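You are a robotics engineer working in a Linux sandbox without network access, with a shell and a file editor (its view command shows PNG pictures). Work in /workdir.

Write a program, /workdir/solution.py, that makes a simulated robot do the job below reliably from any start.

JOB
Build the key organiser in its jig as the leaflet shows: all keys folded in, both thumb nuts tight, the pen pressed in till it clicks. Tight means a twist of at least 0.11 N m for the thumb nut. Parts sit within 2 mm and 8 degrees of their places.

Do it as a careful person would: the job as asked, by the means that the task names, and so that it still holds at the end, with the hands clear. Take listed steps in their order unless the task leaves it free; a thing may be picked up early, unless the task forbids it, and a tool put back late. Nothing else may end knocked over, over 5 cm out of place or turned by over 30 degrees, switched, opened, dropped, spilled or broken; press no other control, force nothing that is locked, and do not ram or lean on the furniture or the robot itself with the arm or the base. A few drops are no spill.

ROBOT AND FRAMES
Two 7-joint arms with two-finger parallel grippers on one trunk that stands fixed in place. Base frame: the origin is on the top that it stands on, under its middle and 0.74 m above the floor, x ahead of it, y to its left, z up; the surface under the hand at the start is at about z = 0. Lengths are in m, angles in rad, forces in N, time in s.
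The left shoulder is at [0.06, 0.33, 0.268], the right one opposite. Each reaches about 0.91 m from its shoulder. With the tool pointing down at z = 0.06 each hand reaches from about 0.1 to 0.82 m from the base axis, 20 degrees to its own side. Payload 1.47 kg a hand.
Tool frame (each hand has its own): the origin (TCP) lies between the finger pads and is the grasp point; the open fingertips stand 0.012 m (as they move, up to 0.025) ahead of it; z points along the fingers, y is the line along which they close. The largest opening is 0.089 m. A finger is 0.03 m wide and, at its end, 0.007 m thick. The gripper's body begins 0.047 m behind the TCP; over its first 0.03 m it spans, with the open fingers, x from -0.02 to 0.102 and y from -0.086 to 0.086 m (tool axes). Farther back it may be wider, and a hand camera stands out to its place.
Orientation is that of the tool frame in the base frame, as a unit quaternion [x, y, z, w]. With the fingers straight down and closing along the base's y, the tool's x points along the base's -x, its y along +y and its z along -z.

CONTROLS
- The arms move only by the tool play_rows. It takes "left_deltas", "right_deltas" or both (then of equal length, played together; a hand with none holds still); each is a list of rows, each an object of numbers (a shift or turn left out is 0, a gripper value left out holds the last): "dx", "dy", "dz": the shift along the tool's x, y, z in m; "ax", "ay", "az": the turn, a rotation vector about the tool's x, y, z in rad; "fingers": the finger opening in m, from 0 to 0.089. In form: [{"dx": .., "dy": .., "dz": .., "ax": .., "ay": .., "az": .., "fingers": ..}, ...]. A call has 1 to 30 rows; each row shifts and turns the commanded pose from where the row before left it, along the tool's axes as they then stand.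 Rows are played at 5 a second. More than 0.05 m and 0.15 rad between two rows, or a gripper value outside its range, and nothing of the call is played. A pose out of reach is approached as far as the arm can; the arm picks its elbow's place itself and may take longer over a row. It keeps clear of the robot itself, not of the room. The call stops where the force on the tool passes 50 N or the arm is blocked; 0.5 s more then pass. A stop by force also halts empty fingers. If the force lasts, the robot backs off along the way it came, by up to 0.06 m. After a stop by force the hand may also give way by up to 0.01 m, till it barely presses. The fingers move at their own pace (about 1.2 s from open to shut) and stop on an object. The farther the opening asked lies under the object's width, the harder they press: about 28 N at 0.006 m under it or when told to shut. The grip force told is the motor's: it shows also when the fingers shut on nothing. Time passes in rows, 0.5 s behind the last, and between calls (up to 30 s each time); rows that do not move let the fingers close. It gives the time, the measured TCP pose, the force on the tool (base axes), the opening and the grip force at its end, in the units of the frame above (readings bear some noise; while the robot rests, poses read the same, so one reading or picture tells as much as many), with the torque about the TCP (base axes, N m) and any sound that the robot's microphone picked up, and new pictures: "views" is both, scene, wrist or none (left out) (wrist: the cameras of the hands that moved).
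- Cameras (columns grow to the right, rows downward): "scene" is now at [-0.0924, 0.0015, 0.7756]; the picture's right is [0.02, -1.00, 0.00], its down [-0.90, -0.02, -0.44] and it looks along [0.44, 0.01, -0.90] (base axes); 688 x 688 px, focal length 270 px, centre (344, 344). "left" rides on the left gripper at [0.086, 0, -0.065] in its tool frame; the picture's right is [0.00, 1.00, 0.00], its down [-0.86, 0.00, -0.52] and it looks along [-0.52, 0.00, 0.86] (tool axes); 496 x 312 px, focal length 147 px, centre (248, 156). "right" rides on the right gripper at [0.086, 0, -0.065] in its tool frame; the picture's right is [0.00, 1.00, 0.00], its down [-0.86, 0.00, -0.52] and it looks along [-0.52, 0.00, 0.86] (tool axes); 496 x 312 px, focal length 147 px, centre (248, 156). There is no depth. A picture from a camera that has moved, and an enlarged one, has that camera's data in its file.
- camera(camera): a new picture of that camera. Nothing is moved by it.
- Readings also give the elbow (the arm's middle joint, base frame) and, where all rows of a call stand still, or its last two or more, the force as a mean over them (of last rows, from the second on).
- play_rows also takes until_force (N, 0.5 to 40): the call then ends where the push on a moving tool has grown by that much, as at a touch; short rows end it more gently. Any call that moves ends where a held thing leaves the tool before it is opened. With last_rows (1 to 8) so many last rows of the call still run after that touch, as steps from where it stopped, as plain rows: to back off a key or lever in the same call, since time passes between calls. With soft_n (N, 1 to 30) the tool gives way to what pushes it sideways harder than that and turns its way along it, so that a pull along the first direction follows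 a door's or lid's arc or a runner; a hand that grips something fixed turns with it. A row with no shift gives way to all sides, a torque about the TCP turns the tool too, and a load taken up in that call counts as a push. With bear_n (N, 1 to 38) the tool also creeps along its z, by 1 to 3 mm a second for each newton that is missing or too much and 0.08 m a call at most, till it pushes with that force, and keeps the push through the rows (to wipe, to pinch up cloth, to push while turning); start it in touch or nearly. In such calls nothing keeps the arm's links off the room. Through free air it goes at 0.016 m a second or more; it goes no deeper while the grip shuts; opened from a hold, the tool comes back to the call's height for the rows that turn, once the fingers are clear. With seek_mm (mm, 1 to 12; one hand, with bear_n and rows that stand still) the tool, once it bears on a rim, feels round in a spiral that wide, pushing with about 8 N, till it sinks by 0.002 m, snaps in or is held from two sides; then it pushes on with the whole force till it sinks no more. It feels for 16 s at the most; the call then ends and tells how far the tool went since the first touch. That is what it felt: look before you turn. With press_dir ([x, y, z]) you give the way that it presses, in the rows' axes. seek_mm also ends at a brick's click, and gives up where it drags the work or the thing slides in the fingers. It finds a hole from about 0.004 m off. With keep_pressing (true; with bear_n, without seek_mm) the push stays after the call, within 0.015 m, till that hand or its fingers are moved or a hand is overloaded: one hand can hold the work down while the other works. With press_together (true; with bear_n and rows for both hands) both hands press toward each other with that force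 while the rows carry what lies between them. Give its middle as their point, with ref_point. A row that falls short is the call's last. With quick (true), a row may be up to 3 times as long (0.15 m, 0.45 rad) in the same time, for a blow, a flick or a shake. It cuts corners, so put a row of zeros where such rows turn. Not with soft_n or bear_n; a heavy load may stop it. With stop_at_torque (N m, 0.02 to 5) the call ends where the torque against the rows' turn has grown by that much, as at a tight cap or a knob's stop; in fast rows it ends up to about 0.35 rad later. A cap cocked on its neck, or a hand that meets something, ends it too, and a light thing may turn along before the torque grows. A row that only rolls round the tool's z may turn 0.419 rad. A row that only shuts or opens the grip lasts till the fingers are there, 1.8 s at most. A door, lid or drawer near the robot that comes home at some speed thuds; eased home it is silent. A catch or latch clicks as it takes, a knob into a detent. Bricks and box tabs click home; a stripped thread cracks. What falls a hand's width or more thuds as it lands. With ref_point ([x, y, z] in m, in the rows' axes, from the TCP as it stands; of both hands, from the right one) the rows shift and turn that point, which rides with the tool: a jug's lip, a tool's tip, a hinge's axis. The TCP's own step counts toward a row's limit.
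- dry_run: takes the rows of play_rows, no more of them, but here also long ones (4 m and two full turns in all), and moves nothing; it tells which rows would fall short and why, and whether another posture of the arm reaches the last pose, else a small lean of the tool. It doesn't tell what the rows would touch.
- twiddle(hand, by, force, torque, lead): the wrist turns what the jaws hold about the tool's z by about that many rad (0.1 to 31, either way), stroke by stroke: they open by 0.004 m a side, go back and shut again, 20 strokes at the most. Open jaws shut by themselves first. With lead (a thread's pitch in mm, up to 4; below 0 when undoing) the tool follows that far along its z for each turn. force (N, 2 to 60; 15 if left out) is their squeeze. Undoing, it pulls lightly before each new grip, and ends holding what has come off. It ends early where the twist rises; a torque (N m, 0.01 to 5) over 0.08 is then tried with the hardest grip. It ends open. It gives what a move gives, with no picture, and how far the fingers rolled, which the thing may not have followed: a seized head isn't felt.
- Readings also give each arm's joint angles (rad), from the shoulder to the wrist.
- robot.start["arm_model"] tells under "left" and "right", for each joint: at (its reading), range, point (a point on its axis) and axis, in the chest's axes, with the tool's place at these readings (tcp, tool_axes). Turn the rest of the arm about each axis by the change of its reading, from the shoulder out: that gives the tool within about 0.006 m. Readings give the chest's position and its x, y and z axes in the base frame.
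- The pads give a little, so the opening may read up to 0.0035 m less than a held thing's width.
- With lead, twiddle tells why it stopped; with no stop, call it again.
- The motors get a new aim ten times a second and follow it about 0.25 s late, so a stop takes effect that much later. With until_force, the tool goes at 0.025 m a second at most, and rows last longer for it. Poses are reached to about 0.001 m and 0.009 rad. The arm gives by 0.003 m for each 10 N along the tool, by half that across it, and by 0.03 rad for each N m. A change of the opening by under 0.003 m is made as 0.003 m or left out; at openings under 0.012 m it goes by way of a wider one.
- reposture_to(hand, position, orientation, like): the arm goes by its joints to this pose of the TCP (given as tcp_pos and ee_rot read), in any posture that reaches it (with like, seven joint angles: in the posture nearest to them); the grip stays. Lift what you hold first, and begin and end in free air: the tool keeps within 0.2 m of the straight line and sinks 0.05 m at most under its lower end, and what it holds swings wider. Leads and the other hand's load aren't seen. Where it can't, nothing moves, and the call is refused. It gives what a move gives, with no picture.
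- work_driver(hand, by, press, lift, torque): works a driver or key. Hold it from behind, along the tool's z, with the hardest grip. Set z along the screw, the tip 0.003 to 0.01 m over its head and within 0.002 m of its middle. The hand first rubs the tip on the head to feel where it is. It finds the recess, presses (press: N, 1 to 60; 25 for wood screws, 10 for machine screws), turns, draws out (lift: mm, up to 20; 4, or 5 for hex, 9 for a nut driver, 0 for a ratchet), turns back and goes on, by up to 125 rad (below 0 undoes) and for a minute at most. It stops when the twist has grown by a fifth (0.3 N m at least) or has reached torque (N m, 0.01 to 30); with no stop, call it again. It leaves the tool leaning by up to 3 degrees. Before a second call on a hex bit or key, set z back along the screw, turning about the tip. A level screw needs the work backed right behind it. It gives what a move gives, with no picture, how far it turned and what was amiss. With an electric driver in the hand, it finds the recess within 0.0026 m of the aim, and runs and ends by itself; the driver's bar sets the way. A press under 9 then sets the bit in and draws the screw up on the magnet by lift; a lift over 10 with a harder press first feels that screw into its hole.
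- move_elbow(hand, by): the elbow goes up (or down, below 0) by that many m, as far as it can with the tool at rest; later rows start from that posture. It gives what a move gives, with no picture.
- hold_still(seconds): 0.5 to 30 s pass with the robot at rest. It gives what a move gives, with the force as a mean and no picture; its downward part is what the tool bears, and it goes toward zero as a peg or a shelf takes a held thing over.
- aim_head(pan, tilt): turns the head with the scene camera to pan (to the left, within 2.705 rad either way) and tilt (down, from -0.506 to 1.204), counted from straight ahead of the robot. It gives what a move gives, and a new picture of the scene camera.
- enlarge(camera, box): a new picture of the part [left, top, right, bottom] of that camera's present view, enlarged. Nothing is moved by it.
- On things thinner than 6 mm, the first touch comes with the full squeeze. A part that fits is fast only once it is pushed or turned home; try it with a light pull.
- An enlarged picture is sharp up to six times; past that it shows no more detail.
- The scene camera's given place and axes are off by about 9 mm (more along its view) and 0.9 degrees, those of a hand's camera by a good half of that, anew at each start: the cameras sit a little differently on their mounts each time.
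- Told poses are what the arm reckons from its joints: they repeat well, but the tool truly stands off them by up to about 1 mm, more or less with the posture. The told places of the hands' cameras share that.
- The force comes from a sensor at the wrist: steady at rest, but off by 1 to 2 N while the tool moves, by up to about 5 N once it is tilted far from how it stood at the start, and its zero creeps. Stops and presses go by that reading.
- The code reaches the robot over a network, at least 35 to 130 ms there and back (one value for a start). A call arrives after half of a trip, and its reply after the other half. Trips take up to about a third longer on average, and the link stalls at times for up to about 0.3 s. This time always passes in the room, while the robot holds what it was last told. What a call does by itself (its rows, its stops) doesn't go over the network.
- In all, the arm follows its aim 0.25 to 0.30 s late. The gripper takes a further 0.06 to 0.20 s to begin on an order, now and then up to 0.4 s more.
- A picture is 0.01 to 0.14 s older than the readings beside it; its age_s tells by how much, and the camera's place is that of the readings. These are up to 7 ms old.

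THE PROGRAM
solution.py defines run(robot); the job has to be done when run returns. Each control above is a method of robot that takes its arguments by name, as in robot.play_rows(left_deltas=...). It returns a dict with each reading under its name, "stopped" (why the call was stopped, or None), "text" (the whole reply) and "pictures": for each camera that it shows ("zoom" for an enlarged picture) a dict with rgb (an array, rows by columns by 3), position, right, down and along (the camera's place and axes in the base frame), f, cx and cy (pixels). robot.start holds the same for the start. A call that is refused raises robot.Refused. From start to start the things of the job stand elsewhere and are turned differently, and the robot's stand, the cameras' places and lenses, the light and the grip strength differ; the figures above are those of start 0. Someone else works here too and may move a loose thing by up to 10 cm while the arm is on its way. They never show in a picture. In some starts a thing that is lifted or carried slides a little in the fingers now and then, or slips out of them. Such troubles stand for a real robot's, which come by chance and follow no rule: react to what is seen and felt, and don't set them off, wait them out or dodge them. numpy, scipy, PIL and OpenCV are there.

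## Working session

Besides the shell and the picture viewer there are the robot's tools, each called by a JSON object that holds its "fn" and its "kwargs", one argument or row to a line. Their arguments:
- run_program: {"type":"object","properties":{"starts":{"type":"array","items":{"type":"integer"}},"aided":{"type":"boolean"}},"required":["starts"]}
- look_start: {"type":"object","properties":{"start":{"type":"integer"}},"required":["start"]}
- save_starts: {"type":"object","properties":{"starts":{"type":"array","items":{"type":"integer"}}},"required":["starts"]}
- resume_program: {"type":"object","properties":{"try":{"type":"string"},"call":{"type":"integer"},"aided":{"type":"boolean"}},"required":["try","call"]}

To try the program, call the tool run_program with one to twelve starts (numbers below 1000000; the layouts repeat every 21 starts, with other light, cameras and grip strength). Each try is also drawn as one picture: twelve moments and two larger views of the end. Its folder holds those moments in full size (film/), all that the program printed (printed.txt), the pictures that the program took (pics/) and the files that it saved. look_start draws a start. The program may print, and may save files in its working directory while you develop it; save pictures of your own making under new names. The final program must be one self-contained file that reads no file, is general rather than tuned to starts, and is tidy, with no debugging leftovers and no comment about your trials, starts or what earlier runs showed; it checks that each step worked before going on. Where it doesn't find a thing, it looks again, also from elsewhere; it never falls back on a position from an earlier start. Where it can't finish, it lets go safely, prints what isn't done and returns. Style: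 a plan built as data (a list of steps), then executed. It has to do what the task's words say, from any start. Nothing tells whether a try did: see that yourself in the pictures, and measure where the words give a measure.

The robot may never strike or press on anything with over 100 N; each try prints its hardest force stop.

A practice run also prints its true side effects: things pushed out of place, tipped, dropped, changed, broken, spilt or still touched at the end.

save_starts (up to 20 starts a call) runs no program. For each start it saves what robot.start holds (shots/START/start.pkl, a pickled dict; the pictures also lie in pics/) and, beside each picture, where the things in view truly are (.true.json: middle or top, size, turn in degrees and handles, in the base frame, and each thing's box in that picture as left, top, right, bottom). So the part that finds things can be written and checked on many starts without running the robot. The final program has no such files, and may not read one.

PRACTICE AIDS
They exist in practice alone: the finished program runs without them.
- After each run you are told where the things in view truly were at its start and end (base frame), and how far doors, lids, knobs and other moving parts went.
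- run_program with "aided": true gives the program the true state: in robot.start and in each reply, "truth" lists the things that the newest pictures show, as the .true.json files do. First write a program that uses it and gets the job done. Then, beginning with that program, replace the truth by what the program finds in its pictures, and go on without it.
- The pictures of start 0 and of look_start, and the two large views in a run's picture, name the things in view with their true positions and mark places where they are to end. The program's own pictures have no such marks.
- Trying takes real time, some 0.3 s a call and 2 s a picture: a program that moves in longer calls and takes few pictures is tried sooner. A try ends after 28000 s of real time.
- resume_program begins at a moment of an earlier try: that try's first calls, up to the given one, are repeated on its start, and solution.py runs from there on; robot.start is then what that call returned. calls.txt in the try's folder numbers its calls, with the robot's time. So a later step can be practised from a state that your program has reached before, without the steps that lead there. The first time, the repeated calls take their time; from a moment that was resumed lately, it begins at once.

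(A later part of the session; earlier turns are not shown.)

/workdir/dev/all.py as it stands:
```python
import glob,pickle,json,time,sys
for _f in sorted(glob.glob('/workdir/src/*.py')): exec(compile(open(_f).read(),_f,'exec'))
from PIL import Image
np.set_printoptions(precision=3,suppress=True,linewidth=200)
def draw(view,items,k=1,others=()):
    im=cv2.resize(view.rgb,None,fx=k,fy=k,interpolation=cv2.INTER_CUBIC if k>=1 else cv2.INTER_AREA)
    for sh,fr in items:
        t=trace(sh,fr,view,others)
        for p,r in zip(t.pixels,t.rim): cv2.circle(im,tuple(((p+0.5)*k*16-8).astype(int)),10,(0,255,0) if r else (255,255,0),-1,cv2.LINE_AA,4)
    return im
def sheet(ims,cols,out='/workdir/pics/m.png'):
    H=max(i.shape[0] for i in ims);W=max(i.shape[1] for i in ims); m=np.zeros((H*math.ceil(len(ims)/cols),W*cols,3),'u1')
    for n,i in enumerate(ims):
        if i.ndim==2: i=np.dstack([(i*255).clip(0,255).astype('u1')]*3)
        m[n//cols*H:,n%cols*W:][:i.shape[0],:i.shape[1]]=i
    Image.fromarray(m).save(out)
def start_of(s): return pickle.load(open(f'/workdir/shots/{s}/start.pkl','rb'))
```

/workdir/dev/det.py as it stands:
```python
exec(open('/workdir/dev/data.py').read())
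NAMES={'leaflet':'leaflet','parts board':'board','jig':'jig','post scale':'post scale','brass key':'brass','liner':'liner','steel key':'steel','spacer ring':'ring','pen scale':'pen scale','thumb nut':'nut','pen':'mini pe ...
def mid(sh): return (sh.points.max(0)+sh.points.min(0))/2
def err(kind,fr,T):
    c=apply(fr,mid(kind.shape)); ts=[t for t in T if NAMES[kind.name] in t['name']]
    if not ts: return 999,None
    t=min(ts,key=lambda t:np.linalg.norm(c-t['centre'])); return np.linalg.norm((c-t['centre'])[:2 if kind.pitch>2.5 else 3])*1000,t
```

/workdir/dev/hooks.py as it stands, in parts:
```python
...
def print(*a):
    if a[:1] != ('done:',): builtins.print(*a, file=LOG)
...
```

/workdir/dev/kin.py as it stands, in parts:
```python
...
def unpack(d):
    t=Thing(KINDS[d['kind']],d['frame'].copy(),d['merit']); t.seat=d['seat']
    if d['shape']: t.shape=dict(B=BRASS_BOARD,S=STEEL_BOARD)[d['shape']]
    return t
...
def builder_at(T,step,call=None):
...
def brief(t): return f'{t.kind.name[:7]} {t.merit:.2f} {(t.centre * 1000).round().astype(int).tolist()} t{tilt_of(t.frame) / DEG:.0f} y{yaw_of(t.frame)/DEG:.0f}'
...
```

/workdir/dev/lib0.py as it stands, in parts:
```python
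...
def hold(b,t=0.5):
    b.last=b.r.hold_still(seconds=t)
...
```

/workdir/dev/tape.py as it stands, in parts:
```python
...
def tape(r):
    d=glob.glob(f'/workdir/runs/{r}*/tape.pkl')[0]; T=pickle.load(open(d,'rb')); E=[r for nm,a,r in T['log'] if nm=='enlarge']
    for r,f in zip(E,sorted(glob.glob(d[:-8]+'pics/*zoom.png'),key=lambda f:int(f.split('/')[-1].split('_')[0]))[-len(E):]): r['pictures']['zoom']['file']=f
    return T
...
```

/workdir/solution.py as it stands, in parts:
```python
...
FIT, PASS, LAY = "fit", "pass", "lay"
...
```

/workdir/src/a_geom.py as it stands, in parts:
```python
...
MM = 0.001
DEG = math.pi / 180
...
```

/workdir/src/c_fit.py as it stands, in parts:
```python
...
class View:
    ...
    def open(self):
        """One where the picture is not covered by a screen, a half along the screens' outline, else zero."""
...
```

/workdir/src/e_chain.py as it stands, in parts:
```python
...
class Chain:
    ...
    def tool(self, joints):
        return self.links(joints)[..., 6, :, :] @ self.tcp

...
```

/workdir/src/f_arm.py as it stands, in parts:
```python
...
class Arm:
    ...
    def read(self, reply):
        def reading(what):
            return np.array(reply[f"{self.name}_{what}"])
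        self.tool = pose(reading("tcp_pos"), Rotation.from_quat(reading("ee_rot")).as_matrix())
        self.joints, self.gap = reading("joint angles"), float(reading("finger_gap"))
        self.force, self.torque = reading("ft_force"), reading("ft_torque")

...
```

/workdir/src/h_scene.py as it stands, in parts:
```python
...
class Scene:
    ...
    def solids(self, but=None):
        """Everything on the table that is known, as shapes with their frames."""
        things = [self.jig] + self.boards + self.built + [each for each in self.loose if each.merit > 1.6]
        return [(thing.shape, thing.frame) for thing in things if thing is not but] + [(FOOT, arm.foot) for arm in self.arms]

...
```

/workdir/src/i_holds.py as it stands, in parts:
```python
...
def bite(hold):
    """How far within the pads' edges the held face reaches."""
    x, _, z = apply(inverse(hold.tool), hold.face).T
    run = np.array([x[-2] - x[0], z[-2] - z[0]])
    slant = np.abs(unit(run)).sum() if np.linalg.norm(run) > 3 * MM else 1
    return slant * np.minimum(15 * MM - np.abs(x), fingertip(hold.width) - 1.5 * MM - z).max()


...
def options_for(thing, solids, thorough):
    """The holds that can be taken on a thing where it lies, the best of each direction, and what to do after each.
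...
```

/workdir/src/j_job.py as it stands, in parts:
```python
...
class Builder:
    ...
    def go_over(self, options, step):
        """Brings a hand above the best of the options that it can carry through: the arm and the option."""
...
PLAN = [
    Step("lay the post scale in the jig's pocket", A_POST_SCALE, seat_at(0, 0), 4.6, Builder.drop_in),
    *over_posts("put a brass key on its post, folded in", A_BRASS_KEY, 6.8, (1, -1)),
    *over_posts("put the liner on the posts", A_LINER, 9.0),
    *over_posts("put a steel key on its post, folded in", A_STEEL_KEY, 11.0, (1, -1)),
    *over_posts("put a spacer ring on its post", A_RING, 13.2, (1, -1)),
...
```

```bash
cd /workdir; cat src/j_job.py; cat dev/hooks.py dev/kin.py dev/tape.py dev/lg
```

```text
# ---------------------------------------------------------------- the work

TIGHT, THREAD_LEAD = 0.16, 0.8
PRESSES = 24, 30, 36
ATTEMPTS = 6
SLIPPED = np.array([4 * MM, 0.6 * MM, 1.5 * MM, 1.5 * DEG, 5 * DEG, 3 * DEG])


class Builder:
    """Fetches the parts and puts them in their places."""

    def __init__(self, robot, plan):
        self.arms = []
        self.arms += [Arm(robot, name, self.arms) for name in ("left", "right")]
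        self.mover = Mover(self.arms)
        self.scene = Scene(self.arms, self.mover, [step.kind for step in plan])

    def do(self, step):
        """Does a step, trying again where something goes amiss, and tells if it is done."""
        for _ in range(ATTEMPTS):
            try:
                step.method(self, self.fetch(step), step)
                return True
            except Dropped as dropped:
                print(dropped)
                self.scene.lose(dropped.thing)
            except Trouble as trouble:
                print(trouble)
                for arm in self.arms:
                    if arm.held:
                        arm.held.misses += 1
        return False

    def seats(self, step):
        """The equal poses of a step's part in its place."""
        base = self.scene.jig.frame @ BASE_IN_JIG if self.scene.base is None else self.scene.base
        return [base @ step.seat @ spin for spin in step.kind.turns]

    # ---- getting a part into a hand

    def fetch(self, step):
        """Gets the step's part into a hand in a hold that lets it go to its place: that arm."""
        for _ in range(6):
            arm = next((arm for arm in self.arms if arm.held), None) or self.pick(self.scene.find(step.kind), step)
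            if arm.held.use == LAY or arm.held.misses > 1:
                self.lay_down(arm)
            elif arm.held.use == PASS:
                self.hand_over(arm)
            else:
                return arm
        raise Trouble(f"the {step.kind.name} could not be brought into a good hold")

    def pick(self, thing, step):
        """Looks at a thing from near and takes it: the arm that holds it."""
        arm = chosen = None
        thorough = False
        for _ in range(5):
            options = options_for(thing, self.scene.solids(thing), thorough)
            near = [option for option in options if chosen and (option.use == chosen.use or chosen.use == LAY)
                    and option.cost < chosen.cost + 1 and np.less(apart(option.tool, chosen.tool), (20 * MM, 16 * DEG)).all()]
            if near and options[0].cost > min(near[0].cost, chosen.cost) - 3 - 9 * thorough:
                self.take(arm, thing, near[0])
                return arm
            try:
                arm, chosen = self.go_over(options[:400 if thorough else 70], step)
            except Trouble as trouble:
                if thorough:
                    self.scene.doubt(thing)
                    raise Trouble(f"the {thing.kind.name} cannot be taken: {trouble}") from None
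                thorough, chosen = True, None
                continue
            if abs(arm.gap - chosen.hold.opening) > 3 * MM:
                arm.grip(chosen.hold.opening)
            self.scene.confirm(arm, thing)
        raise Trouble(f"the {thing.kind.name} looks different each time")

    def go_over(self, options, step):
        """Brings a hand above the best of the options that it can carry through: the arm and the option."""
        if not options:
            raise Trouble("there is no room for the fingers")
        costs = np.array([[option.cost for option in options]] * 2)
        direct = [index for index, option in enumerate(options) if option.use == FIT]
        seats = self.seats(step)[::1 + len(step.kind.turns) // 5]
        for arm, row in zip(self.arms, costs):
            if direct:
                ends = np.array([[seat @ options[index].hold.tool] for index in direct for seat in seats])
                row[direct] += self.mover.postures(arm, ends)[1].reshape(len(direct), -1).min(1)
        stranded = [options[index]._replace(use=LAY) for index in direct]
        costs = np.c_[costs, np.array([[option.cost + 5 for option in stranded]] * 2)]
        options = options + stranded
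        chains = [[hoisted(option.tool @ slid(z=-40 * MM)), option.tool @ slid(z=-14 * MM), option.tool] for option in options]
        arm, index = self.mover.go_to_best(chains, costs)
        return arm, options[index]

    def take(self, arm, thing, option):
        """Closes the hand on a thing and lifts it."""
        arm.reach(option.tool @ slid(z=-12 * MM), gap=option.hold.opening)
        try:
            self.close_on(arm, thing, option)
        except Trouble:
            self.scene.lose(thing)
            raise
        self.scene.loose.remove(thing)
        arm.held = thing
        if not self.scene.is_threaded(thing):
            arm.move(shifted(arm.aim, 12 * MM * Z), stride=6 * MM)
            self.mover.rise(arm)

    def close_on(self, arm, thing, option):
        """Feels the last of the way to a hold and shuts the fingers; where that fails, draws back."""
        hold, back = option.hold, option.tool @ slid(z=-25 * MM)
        if arm.feel(option.tool @ slid(z=option.on_floor * 3 * MM), 3) and (inverse(arm.tool) @ option.tool)[2, 3] > 3 * MM:
            arm.move(back)
            raise Trouble(f"the fingers met something on their way to the {thing.kind.name}")
        if option.on_floor and bite(hold) < 2.5 * MM:
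            arm.bear(4, gap=0)
        else:
            arm.grip(0)
        if not (0.4 * hold.width if hold.use == LAY else hold.width - 4.5 * MM) < arm.gap < hold.width + 2.5 * MM:
            arm.grip(hold.opening)
            arm.move(back)
            raise Trouble(f"the fingers did not close on the {thing.kind.name} as they should")
        thing.grip, thing.hold, thing.use, thing.misses = inverse(arm.tool) @ thing.frame, hold, option.use, 0
        thing.grip[1, 3] -= (thing.grip @ hold.tool)[1, 3]

    def sight_held(self, arm, view):
        """Renews the grip of the thing in the hand from a picture.

        A small thing shows its depth poorly, so it is taken to keep that unless the picture says otherwise."""
        thing, own = arm.held, view.seen_from(view.tool)
        slack = np.array([5 * MM, 0.4 * MM, (0.7 if np.ptp(thing.shape.points) > 0.1 else 0.08) * MM, 1.5 * DEG, 3 * DEG, 4 * DEG])
        grip = refine(thing.shape, thing.grip, [own], (4, 2.5, 1.5, 0.8, 0.6), slack=slack)
        merit = support(thing.shape, grip, [own])[0]
        if merit < 0.55:
            slipped = tracked(thing.shape, thing.grip, [own], SLIPPED, slack=np.maximum(slack, 0.5 * MM))
            merit, grip = slipped if slipped[0] > merit + 0.05 else (merit, grip)
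        if merit < 0.3:
            raise Trouble(f"the {thing.kind.name} does not sit in the fingers as it should")
        thing.grip, thing.frame = grip, view.tool @ grip

    def lay_down(self, arm):
        """Sets the thing in the hand down on a free spot of the table, as upright as may be."""
        thing, width = arm.held, arm.held.hold.width
        frame, _ = laid(thing.shape, inverse(thing.grip), width)
        reach = np.linalg.norm(thing.shape.points - thing.shape.middle, axis=1).max()
        spots = np.array([(x, y, 10 * MM) for x in np.arange(0.2, 0.42, 0.02) for y in np.arange(-0.5, 0.5, 0.02)])
        solids = self.scene.solids() + [(each.shape, each.frame) for each in self.mover.standing]
        room = np.min([shape.distance(apply(inverse(where), spots)) for shape, where in solids], axis=0) - reach
        prices = 6 * shortfall(room, 55 * MM) + 3 * np.linalg.norm(spots - (0.33, arm.chain.shoulder[1] / 4, 0), axis=1)
        chains, costs = [], []
        for index in np.argsort(prices)[:12:2]:
            for yaw in np.arange(12) * 30 * DEG:
                place = level(spots[index] * (1, 1, 0), yaw) @ shifted(frame, -apply(frame, thing.shape.middle) * (1, 1, 0))
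                tool = place @ inverse(thing.grip)
                chains.append([hoisted(tool, thing), shifted(tool, 8 * MM * Z), tool])
                room = clearances(hand(width, width + SPARE), [shifted(tool, 3 * MM * Z)], solids)[0]
                costs.append(prices[index] + 50 * shortfall(room, 2 * MM))
        _, index = self.mover.go_to_best(chains, costs, [arm])
        arm.move(chains[index][1])
        arm.feel(shifted(chains[index][2], -4 * MM * Z), 2.5)
        arm.let_go(width + SPARE)
        arm.move(arm.aim @ slid(z=-20 * MM))
        self.mover.rise(arm)
        if tilt_of(thing.frame) < 40 * DEG:
            thing.frame = righted(thing.frame)
        thing.frame = thing.kind.tidy(shifted(thing.frame, -Z * apply(thing.frame, thing.shape.points)[:, 2].min()))
        self.scene.loose.append(thing)

    def hand_over(self, giver):
        """Passes the thing in the air to the other hand, which takes it as it must be held."""
        thing, taker = giver.held, giver.other
        first = thing.hold._replace(tool=inverse(thing.grip))
        meetings = [(frame, hold) for hold in second_holds(thing.kind, first)[:6]
                    for frame in meeting_poses(first.tool, hold.tool, -np.sign(giver.chain.shoulder[1]))]
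        if not meetings:
            thing.use = LAY
            return
        takes = np.array([[frame @ hold.tool @ slid(z=-back * MM) for back in (90, 0)] for frame, hold in meetings])
        postures, costs = self.mover.postures(taker, takes)
        costs += [hold_cost(hold) + max(tool[2, 2], 0) for (_, hold), tool in zip(meetings, takes[:, 1])]
        _, index = self.mover.go_to_best([[frame @ first.tool] for frame, _ in meetings], costs, [giver])
        hold = meetings[index][1]
        self.mover.travel(taker, takes[index, 0], postures[index], beside=True)
        taker.grip(hold.opening)
        views, others = [], giver.screens(giver.tool, giver.gap)
        for aside, back in ((25 * MM, 75 * MM), (0, 35 * MM)):
            taker.reach(thing.frame @ hold.tool @ slid(0, aside, -back))
            views.append(taker.snap(box_round(thing.shape, thing.frame, 6 * MM), 5))
        merit, frame = tracked(thing.shape, thing.frame, views, NEARLY * 0.6, others)
        taken = Thing(thing.kind, aligned(thing.kind, frame if merit > 0.3 else thing.frame, views, others))
        taker.reach(taken.frame @ hold.tool @ slid(z=-14 * MM))
        self.close_on(taker, taken, Option(0, FIT, hold, taken.frame @ hold.tool, False))
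        giver.let_go(first.width + SPARE)
        taker.held = taken
        giver.move(giver.aim @ slid(z=-80 * MM))
        taker.move(taker.aim @ slid(z=-40 * MM))

    # ---- putting a part in its place

    def present(self, arm, step):
        """Holds the part beside and above its place and sees both in one picture: the tool's pose for that place."""
        thing, scene = arm.held, self.scene
        for _ in range(3):
            chains, costs = [], []
            for seat in self.seats(step):
                goal = seat @ inverse(thing.grip)
                above = hoisted(shifted(goal, (step.entry + 16) * MM * Z), thing)
                hidden, tool = min((self.hindrance(arm, above @ slid(x * MM, y * MM)) + math.hypot(x, y) / 150, (x, y))
                                   for x in (0, -20, -40) for y in (0, 25, -25, 36, -36))
                chains.append([hoisted(above @ slid(*np.array(tool) * MM), thing), shifted(goal, step.entry * MM * Z), goal])
                costs.append(hidden)
            self.mover.go_to_best(chains, costs, [arm])
            view = arm.snap(np.vstack([box_round(JIG, scene.jig.frame, 2 * MM), box_round(thing.shape, thing.frame, 4 * MM)]), 4)
            self.sight_held(arm, view)
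            if scene.sight_jig(view):
                return self.goal_for(arm, step)
            print("the jig is not where it was")
            scene.find_jig()
        raise Trouble("the jig cannot be made out from near")

    def hindrance(self, arm, tool):
        """The share of the posts' tops that the camera would not see from this pose."""
        base = self.scene.jig.frame @ BASE_IN_JIG
        points = apply(base, POSTS.skin[POSTS.skin[:, 2] > 22 * MM][::3])
        return 3 * (1 - arm.sight(tool).shows(points, [(arm.held.shape, tool @ arm.held.grip)], 15).mean())

    def goal_for(self, arm, step):
        thing = arm.held
        seat = min(self.seats(step), key=lambda each: apart(each, thing.frame)[1])
        if thing.kind.round:
            seat = pose(seat[:3, 3], righted(thing.frame)[:3, :3])
        return seat @ inverse(thing.grip)

    def lower(self, arm, step, force):
        """Lowers the part into its place till it touches: how far above its seat it then is, in mm."""
        goal = self.present(arm, step)
        arm.reach(shifted(goal, (step.entry + 13) * MM * Z))
        arm.feel(shifted(goal, -2.5 * MM * Z), force)
        return self.height(arm, step)

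    def height(self, arm, step):
        return (arm.held.frame[2, 3] - self.seats(step)[0][2, 3]) / MM

    def release(self, arm):
        """Opens the hand and draws it back."""
        thing = arm.let_go(arm.held.hold.width + 10 * MM)
        self.draw_back(arm)
        return thing

    def draw_back(self, arm):
        arm.move(arm.tool @ slid(z=-12 * MM), hoisted(arm.tool @ slid(z=-45 * MM)))

    def inspect(self, arm, step, thing):
        """Books a part as built if a picture, or else two from different sides, show it in its place."""
        scene, views = self.scene, []
        scene.book(thing, min(self.seats(step), key=lambda each: apart(each, thing.frame)[1]))
        for _ in range(2):
            arm = self.look_down_at(thing.centre, yaw_of(arm.tool)) if views else arm
            views.append(arm.snap(box_round(JIG, scene.jig.frame, 2 * MM), 4))
            scene.sight_jig(views[-1])
            if scene.is_seated(thing, views[-1]):
                return
        seen = recognise(thing.kind, thing.frame, views, ROUGHLY, scene.screens(thing))
        if seen.merit < CONFIRMED or not any(lies_at(seen, seat) for seat in self.seats(step)):
            scene.unbook(thing, seen)
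            raise Trouble(f"the {thing.kind.name} does not lie as it should")

    def look_down_at(self, place, unlike):
        yaws = np.arange(12) * 30 * DEG
        goals = [[down_at(np.r_[place[:2], 0.11], yaw)] for yaw in yaws]
        return self.mover.go_to_best(goals, 2 - 2 * np.cos(yaws - unlike))[0]

    def drop_in(self, arm, step):
        """For the post scale, which goes into the pocket as far as the fingers let it and sinks the rest."""
        if self.lower(arm, step, 3) > step.entry - 0.9 and arm.held.misses:
            arm.bear(6, seek_mm=2)
        if self.height(arm, step) > step.entry - 0.9:
            arm.move(shifted(arm.aim, 10 * MM * Z))
            raise Trouble("the post scale caught on the pocket's rim")
        self.inspect(arm, step, self.release(arm))

    def slide_on(self, arm, step):
        """For parts that go down over the posts; one that lands on a post's top feels round for it."""
< truncated lines 286-399 >
....upto = robot, [], old, upto
        s.Refused = robot.Refused
        s.start = old['start'] if old else robot.start
        s.truth = []
    def __getattr__(s, name):
        def f(**a):
            n = len(s.log)
            if s.old and n < s.upto:
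                nm, _, r = s.old['log'][n]
                if nm != name: raise SystemExit(f'replay differs at call {n + 1}: {nm} vs {name}')
            else:
                try: r = getattr(s.robot, name)(**a)
                except s.Refused as e: r = str(e)
            s.log.append((name, a, r))
            if isinstance(r, str): print(f'  #{n + 1} {name} refused: {r[:200]}'); raise s.Refused(r)
            if r.get('truth'): s.truth = r['truth']
            if r.get('stopped') and 'until_force' not in a: print(f'  #{n + 1} {name} stopped: {r["stopped"][:110]}')
            if name == 'twiddle': print(f'  #{n + 1} twiddle', {k: v for k, v in a.items() if k != 'hand'}, r['time_s'], np.array(r[a['hand'] + '_tcp_pos']) * 1000, r[a['hand'] + '_ft_force'], r[a['hand'] + '_ft_torque'], r[a['hand'] + '_finger_gap'], [l[:230] for l in r['text'].split('\n') if not l.startswith(('left_', 'right_', 'chest', 'head', 'time_s', 'truth'))])
            if name not in ('dry_run', 'twiddle', 'enlarge'):
                odd = [l[:200] for l in r['text'].split('\n') if not l.startswith(('left_', 'right_', 'chest', 'head', 'time_s', 'truth', 'stopped', 'left joints', 'right joints'))]
                odd = [l for l in odd if not l.startswith('stopped in row')]
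                if odd: print(f'  #{n + 1} {name} says', odd)
            return r
        return f
TAPE = None
def wrap(cls, name, after):
    f = getattr(cls, name)
    def g(*a, **k):
        r = f(*a, **k); after(r, *a, **k); return r
    setattr(cls, name, g)
def no(): return f' #{len(TAPE.log)}'
def brief(t): return f'{t.kind.name[:7]} {t.merit:.2f} {(t.centre * 1000).round().astype(int).tolist()} t{tilt_of(t.frame) / DEG:.0f}'
def near_truth(t):
    ts = [e for e in TAPE.truth if t.kind.name.split()[0] in e['name']]
    e = min(ts, key=lambda e: np.linalg.norm(t.centre - e['centre']), default=None)
    return '' if e is None else f"err {(t.centre - e['centre']) / MM} t{e['tilt']} y{e['yaw']}"
wrap(Scene, 'find_fixtures', lambda r, s: print(no(), 'fixtures', [brief(t) for t in [s.jig] + s.boards + s.mover.standing]))
wrap(Scene, 'take_stock', lambda r, s, c, kinds, v: print(no(), 'stock', [brief(t) for t in s.loose if t.kind in kinds]))
wrap(Scene, 'confirm', lambda r, s, arm, t: print(no(), 'confirm', arm.name, brief(t), round(yaw_of(t.frame) / DEG), near_truth(t)))
wrap(Builder, 'go_over', lambda r, s, *a: print(no(), 'over', r[0].name, {FIT: 'fit', PASS: 'pass', LAY: 'lay'}[r[1].use], f'cost {r[1].cost:.1f} w{r[1].hold.width / MM:.0f} lean{math.acos(min(1, -r[1].tool[2, 2])) / DEG:.0f}', 'floor' * bool(r[1].on_floor), r[0].joints))
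wrap(Builder, 'close_on', lambda r, s, arm, t, o: print(no(), f'closed gap {arm.gap / MM:.1f} bite {bite(o.hold) / MM:.1f} grip-plan', (offset_of(t.grip, inverse(o.hold.tool)) / U6)[:3]))
def _lies(r, t, seat):
    f = __import__('sys')._getframe(2)
    if 'merits' in f.f_locals: print(no(), 'lies', r, np.round(f.f_locals['merits'], 2), offset_of(t.kind.tidy(t.frame), t.kind.tidy(seat)) / U6)
_la = lies_at
def lies_at(t, seat):
    r = _la(t, seat); _lies(r, t, seat); return r
wrap(Scene, 'is_seated', lambda r, s, t, v: print(no(), 'seated', r, near_truth(t)))
wrap(Scene, 'unbook', lambda r, s, t, seen: print(no(), 'unbooked', brief(seen), near_truth(seen)))
wrap(Arm, 'bear', lambda r, arm, f, gap=None, **o: gap is None and print(no(), 'bore', f, o, arm.tool[:3, 3] / MM, arm.force, arm.held and near_truth(arm.held)))
wrap(Builder, 'lay_down', lambda r, s, arm: print(no(), 'laid', brief(s.scene.loose[-1])))
wrap(Builder, 'hand_over', lambda r, s, arm: print(no(), 'handed over'))
_sh = Builder.sight_held
def sight_held(s, arm, view):
    before = arm.held.grip; _sh(s, arm, view)
    print(no(), 'held', offset_of(arm.held.grip, before) / U6, f'{support(arm.held.shape, arm.held.frame, [view])[0]:.2f} gap {arm.gap / MM:.1f}', near_truth(arm.held))
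Builder.sight_held = sight_held
_sj = Scene.sight_jig
def sight_jig(s, view):
    before = s.jig.frame; r = _sj(s, view)
    print(no(), 'jig', r, offset_of(s.jig.frame, before) / U6, f'z{s.jig.frame[2, 3] / MM:.1f} sup {support(JIG, s.jig.frame, [view], s.screens())[0]:.2f}',
          *(('posts', (inverse(s.jig.frame) @ s.base)[:2, 3] / MM, round(yaw_of(inverse(s.jig.frame) @ s.base) / DEG, 2)) if s.built and r else ()))
    return r
Scene.sight_jig = sight_jig
wrap(Builder, 'lower', lambda r, s, arm, step, *a: print(no(), f'lowered to {r:.1f} of {step.entry:.1f} F', arm.force, 'off', (inverse(s.scene.base @ step.seat) @ arm.held.frame)[:2, 3] / MM, f't={TAPE.log[-1][2]["time_s"]}', near_truth(arm.held)))
KINDS = {k.name: k for k in (A_LEAFLET, A_BOARD, A_JIG) + BRASS_SET + STEEL_SET}
STATES = []
def pack(t): return dict(kind=t.kind.name, frame=t.frame, merit=t.merit, seat=getattr(t, 'seat', None), shape='B' if t.shape is BRASS_BOARD else 'S' if t.shape is STEEL_BOARD else None)
def unpack(d):
    t = Thing(KINDS[d['kind']], d['frame'], d['merit']); t.seat = d['seat']
    if d['shape']: t.shape = dict(B=BRASS_BOARD, S=STEEL_BOARD)[d['shape']]
    return t
_do = Builder.do
def do(s, step):
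    c = s.scene; n = next(i for i, e in enumerate(PLAN) if e is step)
    if n < SKIP[0]: return True
    print('STEP', n)
    STATES.append(dict(step=n, call=len(TAPE.log) + SKIP[1], mounts=[a.mount for a in s.arms], aims=[a.aim for a in s.arms], jig=pack(c.jig), base=c.base, sides=s.mover.sides,
                       **{k: [pack(t) for t in v] for k, v in dict(boards=c.boards, loose=c.loose, built=c.built, standing=s.mover.standing).items()}))
    return _do(s, step)
Builder.do = do
SKIP = [0, 0]
def restore(c, st):
    for a, m, aim in zip(c.arms, st['mounts'], st['aims']): a.mount, a.aim = m, aim; a.read(TAPE.robot.start)
    c.jig, c.base, c.mover.sides = unpack(st['jig']), st['base'], st['sides']
    c.boards, c.loose, c.built, c.mover.standing = ([unpack(d) for d in st[k]] for k in ('boards', 'loose', 'built', 'standing'))
    for b in c.boards: c.homes.update(dict.fromkeys(BRASS_SET if b.shape is BRASS_BOARD else STEEL_SET, b))
    for t in c.built: c.wanted[t.kind] -= 1
VIEWS = []; BUILDER = []
wrap(Builder, '__init__', lambda r, s, *a: BUILDER.append(s))
def _rec(v, arm, *a):
    h, c = arm.held, BUILDER[0].scene; f = __import__('sys')._getframe(2)
    VIEWS.append(dict(call=len(TAPE.log), arm=arm.name, gap=arm.gap, why=f.f_code.co_name, held=h and h.kind.name, grip=h and h.grip.copy(), built=[(t.kind.name, t.seat) for t in c.built],
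                      jig=c.jig and c.jig.frame.copy(), base=c.base, focal=v.focal, centre=v.centre + .5, tool=v.tool, thing=pack(f.f_locals['thing']) if f.f_locals.get('thing') else None, loose=[pack(t) for t in c.loose]))
wrap(Arm, 'snap', _rec)
RESUME = None
_run = run
def run(robot):
    global TAPE
    TAPE = Tape(robot)
    if RESUME:
        TAPE.start, st = pickle.loads(zlib.decompress(RESUME))
        for p in TAPE.start['pictures'].values(): p['rgb'] = np.zeros(p['rgb'], 'u1')
        SKIP[:] = st['step'], st['call']; Scene.survey = lambda c: restore(c, st)
    t = time.process_time()
    try: _run(TAPE)
    except BaseException: print(traceback.format_exc()[-1500:])
    finally:
        builtins.print('END', *open('log.txt').read().splitlines()[-1:])
        print('rss', __import__('resource').getrusage(0).ru_maxrss >> 10, 'calls', len(TAPE.log), 'cpu', round(time.process_time() - t), 'time', next((r['time_s'] for _, _, r in TAPE.log[::-1] if 'time_s' in r and not isinstance(r, str)), 0))
        for nm, a, r in TAPE.log:
            if nm == 'enlarge' and not isinstance(r, str): r['pictures']['zoom']['rgb'] = None
        start = dict(TAPE.start); start['pictures'] = {k: dict(p, rgb=p['rgb'].shape) for k, p in start['pictures'].items()}
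        pickle.dump(dict(start=start, log=TAPE.log, states=STATES, views=VIEWS, mounts={a.name: a.mount for a in BUILDER[0].arms}), open('tape.pkl', 'wb'))
# kinematic stand-in for the robot: planning tests without pictures
exec(open('/workdir/dev/tape.py').read())
import copy
def unpack(d):
    t=Thing(KINDS[d['kind']],d['frame'].copy(),d['merit']); t.seat=d['seat']
    if d['shape']: t.shape=dict(B=BRASS_BOARD,S=STEEL_BOARD)[d['shape']]
    return t
class Kin:
    class Refused(Exception): pass
    def __init__(s,start,reply=None):
        s.start=dict(start); s.start['pictures']={k:dict(p,rgb=np.zeros(p['rgb'] if isinstance(p['rgb'],tuple) else p['rgb'].shape,'u1')) for k,p in start['pictures'].items()}
        s.r=dict(reply or start); s.n=0; s.low=9
    def attach(s,b):
        s.b=b; s.arm={a.name:a for a in b.arms}
        for a in b.arms: a.read(s.r); a.aim=a.tool
    def put(s,h,tool,j):
        s.r=dict(s.r); s.r.update({h+'_tcp_pos':tool[:3,3].tolist(),h+'_ee_rot':quaternion(tool),h+'_joint angles':list(j),'stopped':None,'text':''}); s.n+=1; return s.r
    def reposture_to(s,hand,position,orientation,like): return s.put(hand,pose(position,Rotation.from_quat(orientation).as_matrix()),like)
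    def walk(s,a):
        h='left' if 'left_deltas' in a else 'right'; arm=s.arm[h]; t=pose(s.r[h+'_tcp_pos'],Rotation.from_quat(s.r[h+'_ee_rot']).as_matrix()); j=np.array([s.r[h+'_joint angles']]); ok=True; gap=None
        for row in a[h+'_deltas']:
            t=t@pose([row.get(c,0) for c in('dx','dy','dz')],turn([row.get(c,0) for c in('ax','ay','az')],1)); gap=row.get('fingers',gap)
        j,re=arm.chain.solve(t[None],j)
        return h,t,j[0],bool(re[0]),gap
    def dry_run(s,**a): return dict(text='' if s.walk(a)[3] else 'short')
    def play_rows(s,**a):
        h,t,j,ok,gap=s.walk(a)
        if not ok: s.short=getattr(s,'short',0)+1
        r=s.put(h,t,j)
        if gap is not None: r[h+'_finger_gap']=gap or getattr(s,'width',0)
        return r
    def hold_still(s,**a): return dict(s.r,stopped=None)
def builder_at(T,step,call=None):
    st=[x for x in T['states'] if x['step']==step][0]; call=call or st['call']
    reply=next(r for nm,a,r in T['log'][:call][::-1] if nm not in('enlarge','dry_run') and not isinstance(r,str))
    k=Kin(T['start'],reply); b=Builder(k,PLAN); k.attach(b); c=b.scene
    for a,m in zip(c.arms,st['mounts']): a.mount=m
    c.jig,c.base,c.mover.sides=unpack(st['jig']),st['base'],st['sides']
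    c.boards,c.loose,c.built,c.mover.standing=([unpack(d) for d in st[x]] for x in('boards','loose','built','standing'))
    for bd in c.boards: c.homes.update(dict.fromkeys(BRASS_SET if bd.shape is BRASS_BOARD else STEEL_SET,bd))
    for t in c.built: c.wanted[t.kind]-=1
    return b,k
def brief(t): return f'{t.kind.name[:7]} {t.merit:.2f} {(t.centre * 1000).round().astype(int).tolist()} t{tilt_of(t.frame) / DEG:.0f} y{yaw_of(t.frame)/DEG:.0f}'
def why(b,arm,chain):
    goals=np.array([chain]); out=[]
    for tw in TWISTS:
        j=arm.chain.seeds(goals[:,0],tw); row=[]
        for s in range(len(chain)):
            j,re=arm.chain.solve(goals[:,s],j); row.append((int(re[0]),(b.mover.rooms(arm,j)[0,1:]*1000).round().tolist()))
        out.append(row[-1])
    return out
exec(open('/workdir/dev/all.py').read())
def tape(r):
    d=glob.glob(f'/workdir/runs/{r}*/tape.pkl')[0]; T=pickle.load(open(d,'rb')); E=[r for nm,a,r in T['log'] if nm=='enlarge']
    for r,f in zip(E,sorted(glob.glob(d[:-8]+'pics/*zoom.png'),key=lambda f:int(f.split('/')[-1].split('_')[0]))[-len(E):]): r['pictures']['zoom']['file']=f
    return T
def show(T,a,b,h=None,n=260):
    for i in range(a-1,min(b,len(T['log']))):
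        nm,ar,r=T['log'][i]
        if isinstance(r,str): print(i+1,nm,'REFUSED',r[:n]); continue
        if nm in('enlarge','dry_run'): continue
        k=h or ('left' if 'left_deltas' in ar or ar.get('hand')=='left' else 'right')
        rows=ar.get(k+'_deltas',[])
        print(i+1,nm,k[0],len(rows),{a:b for a,b in ar.items() if 'deltas' not in a and a not in('hand','position','orientation','like')},r['time_s'],np.array(r[k+'_tcp_pos'])*1000,'F',r[k+'_ft_force'],'T',r[k+'_ft_torque'],'g',round(r[k+'_finger_gap']*1000,1),(r['stopped'] or '')[:n])
def pics(T,idx,k=1): return [cv2.resize(T['log'][i-1][2]['pictures']['zoom']['rgb'],None,fx=k,fy=k,interpolation=cv2.INTER_AREA) for i in idx]
def aims(T):
    """yields call number, hand, rows, args, aim, tool, reply"""
    aim={}; last={}
    for i,(nm,ar,r) in enumerate(T['log']):
        if isinstance(r,str) or nm in('enlarge','dry_run'): continue
        for k in ('left','right'):
            tool=pose(r[k+'_tcp_pos'],Rotation.from_quat(r[k+'_ee_rot']).as_matrix())
            if nm=='reposture_to' and ar['hand']==k: aim[k]=pose(ar['position'],Rotation.from_quat(ar['orientation']).as_matrix())
            elif k+'_deltas' in ar and k in aim:
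                for row in ar[k+'_deltas']: aim[k]=aim[k]@pose([row.get(c,0) for c in('dx','dy','dz')],turn([row.get(c,0) for c in('ax','ay','az')],1))
            else: continue
            yield i+1,k,nm,ar,aim[k],tool,r
            if r['stopped']: aim[k]=tool
def snap_at(T,n):
    """the joined picture whose last tile is call n"""
    log=T['log']; i=n-1; idx=[]
    while log[i][0]=='enlarge': idx.insert(0,i); i-=1
    boxes=np.array([log[i][1]['box'] for i in idx]); cols=len(set(boxes[:,0]))
    ims=[np.array(Image.open(log[i][2]['pictures']['zoom']['file']).convert('RGB')) for i in idx]
    return np.vstack([np.hstack(ims[k:k+cols]) for k in range(0,len(ims),cols)])
def fit(im,w=620): return cv2.resize(im,None,fx=w/im.shape[1],fy=w/im.shape[1],interpolation=cv2.INTER_AREA)
KINDS={k.name:k for k in (A_LEAFLET,A_BOARD,A_JIG)+BRASS_SET+STEEL_SET}
U6=np.array([MM]*3+[DEG]*3)
def views_of_run(r):
    V=pickle.load(open(f'/workdir/runs/{r}/views.pkl','rb'))
    for e in V:
        v=View(e['rgb'],e['camera'],e['focal'],e['centre'],[(s,e['tool']) for s in (fingers(e['gap']),linkage(e['gap']),PALM)]); v.tool=e['tool']; e['view']=v
    return V
def mkview(T,e):
    v=View(snap_at(T,e['call']),e['tool']@T['mounts'][e['arm']],e['focal'],e['centre'],[(s,e['tool']) for s in (fingers(e['gap']),linkage(e['gap']),PALM)]); v.tool=e['tool']; return v
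def crop(view,items,k=2,m=30,others=()):
    p=view.project(np.vstack([apply(f,s.points) for s,f in items[:1]]))[0]; a=((p.min(0)-m).clip(0)*k).astype(int); b=((p.max(0)+m)*k).astype(int)
    return draw(view,items,k,others)[a[1]:b[1],a[0]:b[0]]
#!/bin/bash
# dev/lg RUN [all] : the log without routine lines
for d in /workdir/runs/$1*; do echo "== $(basename $d)"; if [ -n "$2" ]; then grep -v "NOT DONE" $d/log.txt; else grep -v -E "NOT DONE|^done|jig True|confirm|closed gap|held \[|stock|seated True|lies True|over (left|right) fit|lowered to [0-5]\.|fixtures|twiddle|went since|it sank" $d/log.txt; fi | cut -c1-${W:-150} | uniq -c | sed 's/^ *1 //' | tr '\n' '|' | sed -E 's/(STEP [0-9]+\|)+(STEP [0-9]+\|)/\2/g' | tr '|' '\n' ; done
```

```bash
cd /workdir; sed -n 280,390p src/j_job.py; head -12 dev/hooks.py; cat dev/build.py dev/all.py | head -80
```

```text
            arm.move(shifted(arm.aim, 10 * MM * Z))
            raise Trouble("the post scale caught on the pocket's rim")
        self.inspect(arm, step, self.release(arm))

    def slide_on(self, arm, step):
        """For parts that go down over the posts; one that lands on a post's top feels round for it."""
        thing, firm = arm.held, bite(arm.held.hold) > 2.5 * MM
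        early = self.lower(arm, step, 5 if firm else 2.5) - step.entry
        if early > -4 and firm:
            arm.bear(6, seek_mm=3)
        if self.height(arm, step) > step.entry - 4:
            thing.grip = inverse(arm.tool) @ shifted(thing.frame, -np.clip(early + 0.4, -2.5, 2.5) * MM * Z)
            arm.move(shifted(arm.aim, 10 * MM * Z))
            raise Trouble(f"the {step.kind.name} missed the post")
        self.inspect(arm, step, self.release(arm))

    def screw_on(self, arm, step):
        """Sets a nut on its post and turns it down till the wrist feels the twist asked for."""
        if not self.scene.is_threaded(arm.held) and self.lower(arm, step, 3) > step.entry - 1:
            arm.bear(6, seek_mm=2)
        place = self.goal_for(arm, step)[:3, 3] + 1.5 * MM * Z
        nut, arm.held = arm.held, None
        for _ in range(8):
            stopped = arm.call("twiddle", hand=arm.name, by=31, force=25, torque=TIGHT, lead=THREAD_LEAD)["stopped"]
            if "torque" in str(stopped) or arm.gap < nut.hold.width + 4 * MM:
                break
            arm.move(pose(place, righted(arm.aim @ FINGERS_DOWN)[:3, :3]) @ FINGERS_DOWN)
        self.draw_back(arm)
        if "torque" not in str(stopped):
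            raise Dropped(nut)
        self.inspect(arm, step, nut)

    def press_in(self, arm, step):
        """Presses the pen into its slot till it clicks: by its tab, and failing that with shut fingers."""
        arm.clicked = False
        if self.lower(arm, step, 3) > step.entry + 4:
            arm.move(shifted(arm.aim, 10 * MM * Z))
            raise Trouble("the pen came down on a nut")
        arm.bear(PRESSES[0], seek_mm=3)
        pen = self.release(arm)
        if not arm.clicked:
            self.inspect(arm, step, pen)
            if not self.push_home(pen):
                self.scene.unbook(pen, pen)
                raise Trouble("the pen did not click")

    def push_home(self, pen):
        """Presses on the tab of the pen in its slot, ever harder, and tells if it clicked."""
        tools = [pen.frame @ spin @ slid(z=TAB_TOP * MM + fingertip(0)) @ FINGERS_DOWN for spin in pen.kind.turns]
        arm, index = self.mover.go_to_best([[hoisted(tool), tool] for tool in tools])
        arm.grip(0)
        arm.reach(shifted(tools[index], 8 * MM * Z))
        arm.feel(shifted(tools[index], -2 * MM * Z), 2)
        arm.clicked = False
        for force in PRESSES:
            if not arm.clicked:
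                arm.bear(force)
        self.draw_back(arm)
        return arm.clicked

    def finish(self):
        """Sets down what is still held and takes both hands clear."""
        for arm in self.arms:
            try:
                if arm.held:
                    self.lay_down(arm)
                arm.move(shifted(arm.aim, Z * max(0.15 - arm.aim[2, 3], 0.001)))
            except (Trouble, Dropped) as trouble:
                print(trouble)


# ---------------------------------------------------------------- the plan

Step = namedtuple("Step", "words kind seat entry method")


def seat_at(post, height):
    """A pose on the post scale, in mm: on one of its posts with x pointing inward, or (post 0) in its middle."""
    return level(np.array([post * POST_AT, 0, height]) * MM, math.pi * (post > 0))


def over_posts(words, kind, height, posts=(0,)):
    return [Step(words, kind, seat_at(post, height), POST_TOP - height, Builder.slide_on) for post in posts]


PLAN = [
    Step("lay the post scale in the jig's pocket", A_POST_SCALE, seat_at(0, 0), 4.6, Builder.drop_in),
    *over_posts("put a brass key on its post, folded in", A_BRASS_KEY, 6.8, (1, -1)),
    *over_posts("put the liner on the posts", A_LINER, 9.0),
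    *over_posts("put a steel key on its post, folded in", A_STEEL_KEY, 11.0, (1, -1)),
    *over_posts("put a spacer ring on its post", A_RING, 13.2, (1, -1)),
    *over_posts("put the pen scale on the posts, slot up", A_PEN_SCALE, 16.2),
    *[Step("screw a thumb nut on tight", A_NUT, seat_at(post, 30.2), 7.8, Builder.screw_on) for post in (1, -1)],
    Step("press the pen in till it clicks", A_PEN, seat_at(0, 22.7), 4.5, Builder.press_in),
]


def run(robot):
    builder, left = Builder(robot, PLAN), list(PLAN)
    try:
        builder.scene.survey()
        while left and builder.do(left[0]):
            print("done:", left.pop(0).words)
    except Trouble as trouble:
        print(trouble)
    builder.finish()
    for step in left:
        print("NOT DONE:", step.words)
# dev only: records every reply, can replay a recording, prints diagnostics
import pickle, time, traceback, os, zlib
np.set_printoptions(precision=2, suppress=True, linewidth=200)
REPLAY = None  # (path, number of calls)
import faulthandler, builtins
LOG = open('log.txt', 'w', buffering=1); faulthandler.enable(LOG)
def print(*a):
    if a[:1] != ('done:',): builtins.print(*a, file=LOG)
U6 = np.array([MM] * 3 + [DEG] * 3)
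class Tape:
    def __init__(s, robot, old=None, upto=0):
        s.robot, s.log, s.old, s.upto = robot, [], old, upto
import sys,glob,pickle,zlib
# python3 dev/build.py [hooks.py ...] [RUN_startS:STEP] : concatenates src into solution.py; RUN:STEP embeds the state for resume_program
files=sorted(glob.glob('/workdir/src/*.py'))
text=''.join(open(f).read() for f in files)
for extra in sys.argv[1:]:
    if ':' in extra:
        run,step=extra.split(':'); T=pickle.load(open(f'/workdir/runs/{run}/tape.pkl','rb'))
        st=[s for s in T['states'] if s['step']==int(step)][0]
        text+=f'\nRESUME = {zlib.compress(pickle.dumps((T["start"],st)))!r}\n'; print('resume',run,'call',st['call'])
    else: text+='\n\n'+open(extra).read()
open('/workdir/solution.py','w').write(text)
compile(text,'solution.py','exec'); print(len(text.splitlines()),'lines')
import glob,pickle,json,time,sys
for _f in sorted(glob.glob('/workdir/src/*.py')): exec(compile(open(_f).read(),_f,'exec'))
from PIL import Image
np.set_printoptions(precision=3,suppress=True,linewidth=200)
def draw(view,items,k=1,others=()):
    im=cv2.resize(view.rgb,None,fx=k,fy=k,interpolation=cv2.INTER_CUBIC if k>=1 else cv2.INTER_AREA)
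    for sh,fr in items:
        t=trace(sh,fr,view,others)
        for p,r in zip(t.pixels,t.rim): cv2.circle(im,tuple(((p+0.5)*k*16-8).astype(int)),10,(0,255,0) if r else (255,255,0),-1,cv2.LINE_AA,4)
    return im
def sheet(ims,cols,out='/workdir/pics/m.png'):
    H=max(i.shape[0] for i in ims);W=max(i.shape[1] for i in ims); m=np.zeros((H*math.ceil(len(ims)/cols),W*cols,3),'u1')
    for n,i in enumerate(ims):
        if i.ndim==2: i=np.dstack([(i*255).clip(0,255).astype('u1')]*3)
        m[n//cols*H:,n%cols*W:][:i.shape[0],:i.shape[1]]=i
    Image.fromarray(m).save(out)
def start_of(s): return pickle.load(open(f'/workdir/shots/{s}/start.pkl','rb'))
```

```bash
cd /workdir; export OMP_NUM_THREADS=1; cat > /tmp/t1.py <<'EOF'
exec(open('/workdir/dev/kin.py').read())
def opts(o,n=6):
    for x in o[:n]: print('   ',{FIT:'fit',PASS:'pass',LAY:'lay'}[x.use],f'cost {x.cost:.1f} w{x.hold.width/MM:.0f} bite {bite(x.hold)/MM:.1f} lean {math.acos(min(1,-x.tool[2,2]))/DEG:.0f}',x.on_floor)
for run,step in (('025_start2',2),('025_start4',11),('025_start1',None),('025_start7',None),('025_start0',None)):
    T=tape(run); steps=[s['step'] for s in T['states']]; step=steps[-1]
    kind=PLAN[step].kind
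    st=[s for s in T['states'] if s['step']==step][0]
    C=[v for v in T['views'] if v['why']=='confirm' and v['call']>st['call'] and v['thing'] and v['thing']['kind']==kind.name]
    b,k=builder_at(T,step); c=b.scene
    th=[t for t in c.loose if t.kind is kind]
    print(run,step,[brief(t) for t in th],len(C))
    if not th:
        allv=[v for v in T['views'] if v['call']>st['call']]
        for v in allv:
            l=[d for d in v['loose'] if d['kind']==kind.name]
            if l: th=[unpack(l[0])]; c.loose.append(th[0]); break
    th=max(th,key=c.appeal); print('  ',brief(th))
    for thorough in (False,True):
        t=time.time(); o=options_for(th,c.solids(th),thorough); print('  thorough',thorough,len(o),round(time.time()-t,1)); opts(o,4)
        t=time.time()
        try:
            arm,ch=b.go_over(o[:400 if thorough else 70],PLAN[step]); print('  ->',arm.name,round(time.time()-t,1)); opts([ch]); break
        except Trouble as e: print('  trouble',e,round(time.time()-t,1))
EOF
python3 /tmp/t1.py
```

```text
025_start2 2 [] 12
   brass k 1.80 [266, 379, 15] t37 y-97
  thorough False 49 1.7
    fit cost 3.7 w55 bite 1.7 lean 37 True
    fit cost 3.7 w55 bite 1.7 lean 37 True
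    fit cost 3.7 w55 bite 2.2 lean 6 True
    fit cost 3.7 w55 bite 2.2 lean 6 True
  -> right 0.1
    fit cost 3.7 w55 bite 2.2 lean 6 True
025_start4 11 ['pen 2.12 [426, -218, 3] t90 y86'] 4
   pen 2.12 [426, -218, 3] t90 y86
  thorough False 10 1.9
    pass cost 5.6 w62 bite 1.7 lean 0 True
    pass cost 5.7 w62 bite 1.6 lean 10 True
    pass cost 5.7 w62 bite 1.6 lean 10 True
    lay cost 8.0 w16 bite 2.8 lean 0 False
  -> left 0.1
    pass cost 5.6 w62 bite 1.7 lean 0 True
025_start1 9 ['thumb n 2.01 [320, -512, 14] t0 y-0', 'thumb n 1.91 [253, -372, 14] t0 y-0'] 0
   thumb n 1.91 [253, -372, 14] t0 y-0
  thorough False 12 0.0
    fit cost 0.0 w20 bite 5.5 lean 0 False
    fit cost 0.0 w20 bite 5.5 lean 0 False
    fit cost 0.0 w20 bite 5.5 lean 0 False
    fit cost 0.0 w20 bite 5.5 lean 0 False
  trouble the place is out of reach 0.1
  thorough True 216 2.9
    fit cost 0.0 w20 bite 5.5 lean 0 False
    fit cost 0.0 w20 bite 5.5 lean 0 False
    fit cost 0.0 w20 bite 5.5 lean 0 False
    fit cost 0.0 w20 bite 5.5 lean 0 False
  -> right 0.4
    lay cost 4.2 w20 bite 4.6 lean 10 False
025_start7 10 ['thumb n 1.77 [204, -429, 14] t0 y-0'] 0
   thumb n 1.77 [204, -429, 14] t0 y-0
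  thorough False 12 0.0
    fit cost 0.0 w20 bite 5.5 lean 0 False
    fit cost 0.0 w20 bite 5.5 lean 0 False
    fit cost 0.0 w20 bite 5.5 lean 0 False
    fit cost 0.0 w20 bite 5.5 lean 0 False
  trouble the place is out of reach 0.1
  thorough True 183 3.8
    fit cost 0.0 w20 bite 5.5 lean 0 False
    fit cost 0.0 w20 bite 5.5 lean 0 False
    fit cost 0.0 w20 bite 5.5 lean 0 False
    fit cost 0.0 w20 bite 5.5 lean 0 False
  -> right 0.3
    lay cost 4.5 w20 bite 4.2 lean 20 True
025_start0 9 ['thumb n 2.41 [197, -190, 11] t21 y176', 'thumb n 2.12 [199, -272, 9] t51 y-180'] 2
   thumb n 2.41 [197, -190, 11] t21 y176
  thorough False 12 0.0
    fit cost 0.2 w20 bite 5.5 lean 21 False
    fit cost 0.2 w20 bite 5.5 lean 21 True
    fit cost 0.2 w20 bite 5.5 lean 21 True
    fit cost 0.2 w20 bite 5.5 lean 21 True
  trouble the right arm cannot make way 0.4
  thorough True 231 3.1
    fit cost 0.2 w20 bite 5.5 lean 21 False
    fit cost 0.2 w20 bite 5.5 lean 21 True
    fit cost 0.2 w20 bite 5.5 lean 21 True
    fit cost 0.2 w20 bite 5.5 lean 21 True
  -> right 0.4
    lay cost 4.5 w20 bite 4.6 lean 15 True
```

```bash
cd /workdir; export OMP_NUM_THREADS=1; cat dev/t_all.py; (time python3 dev/t_all.py "post scale,pen scale,thumb nut,pen" ) 2>&1 | tail -30
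```

```text
exec(open('/workdir/dev/det.py').read())
# summary of survey spotting: prints only the poor cases
names=sys.argv[1].split(','); 
for name in names:
    K={k.name:k for k in BRASS_SET+STEEL_SET}[name]; E=[]
    for s in sorted(DIRS):
        O,B,T=load(s)
        ts=[t for t in T if NAMES[K.name] in t['name']]; done={}
        for t in ts:
            k=min((0,2),key=lambda k:np.linalg.norm((B[k].tool[:2,3]+B[k+1].tool[:2,3])/2-t['centre'][:2])); pair=B[k:k+2]
            c=(pair[0].tool[:3,3]+pair[1].tool[:3,3])/2
            if k not in done: done[k]=spot(K,pair,c,FIELD)
            R=done[k][:len(ts)+1]; r=min(R,key=lambda r:np.linalg.norm(r.centre-t['centre']))
            e=(r.centre-t['centre'])*1000; tl=tilt_of(r.frame)/DEG; tt=min(t['tilt'],180-t['tilt']) if K.reversible else t['tilt']
            false=[round(x.merit,2) for x in done[k] if all(np.linalg.norm(x.centre-u['centre'])>.012 for u in ts) and x.merit>r.merit-.15]
            E.append(np.r_[np.abs(e),abs(tl-tt),r.merit])
            if np.abs(e).max()>3.5 or abs(tl-tt)>10 or r.merit<1.6 or false: print(' ',name,s,'true',t['tilt'],t['centre'][2],'got',round(r.merit,2),e.round(1),round(tl),false)
    print(name,len(E),'median',np.median(E,0).round(2))
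  post scale 6 true 19 0.026 got 1.43 [-3.   1.1 -0. ] 75 []
  post scale 8 true 29 0.028 got 1.83 [ -0.8   4.8 -12.9] 107 [np.float64(1.83)]
post scale 12 median [0.25 0.52 0.32 0.6  2.26]
pen scale 12 median [0.44 0.4  0.6  0.07 2.6 ]
  thumb nut 11 true 0 0.014 got 1.94 [-1.   1.5 -3.6] 1 []
  thumb nut 11 true 21 0.008 got 1.55 [ 1.1 -0.3 -2.2] 0 []
  thumb nut 12 true 0 0.014 got 2.33 [-1.1 -1.  -3.8] 4 []
  thumb nut 12 true 21 0.008 got 1.81 [-0.2 -1.7 -2.9] 0 []
thumb nut 24 median [0.42 0.36 0.79 0.03 2.14]
  pen 6 true 90 0.011 got 1.65 [ 1.7 -1.7  8.1] 69 []
  pen 11 true 124 0.008 got 1.17 [ 2.7 -0.2  2.8] 90 []
pen 12 median [0.76 1.01 0.79 0.06 2.18]

real	3m11.528s
user	3m10.973s
sys	0m0.546s
```

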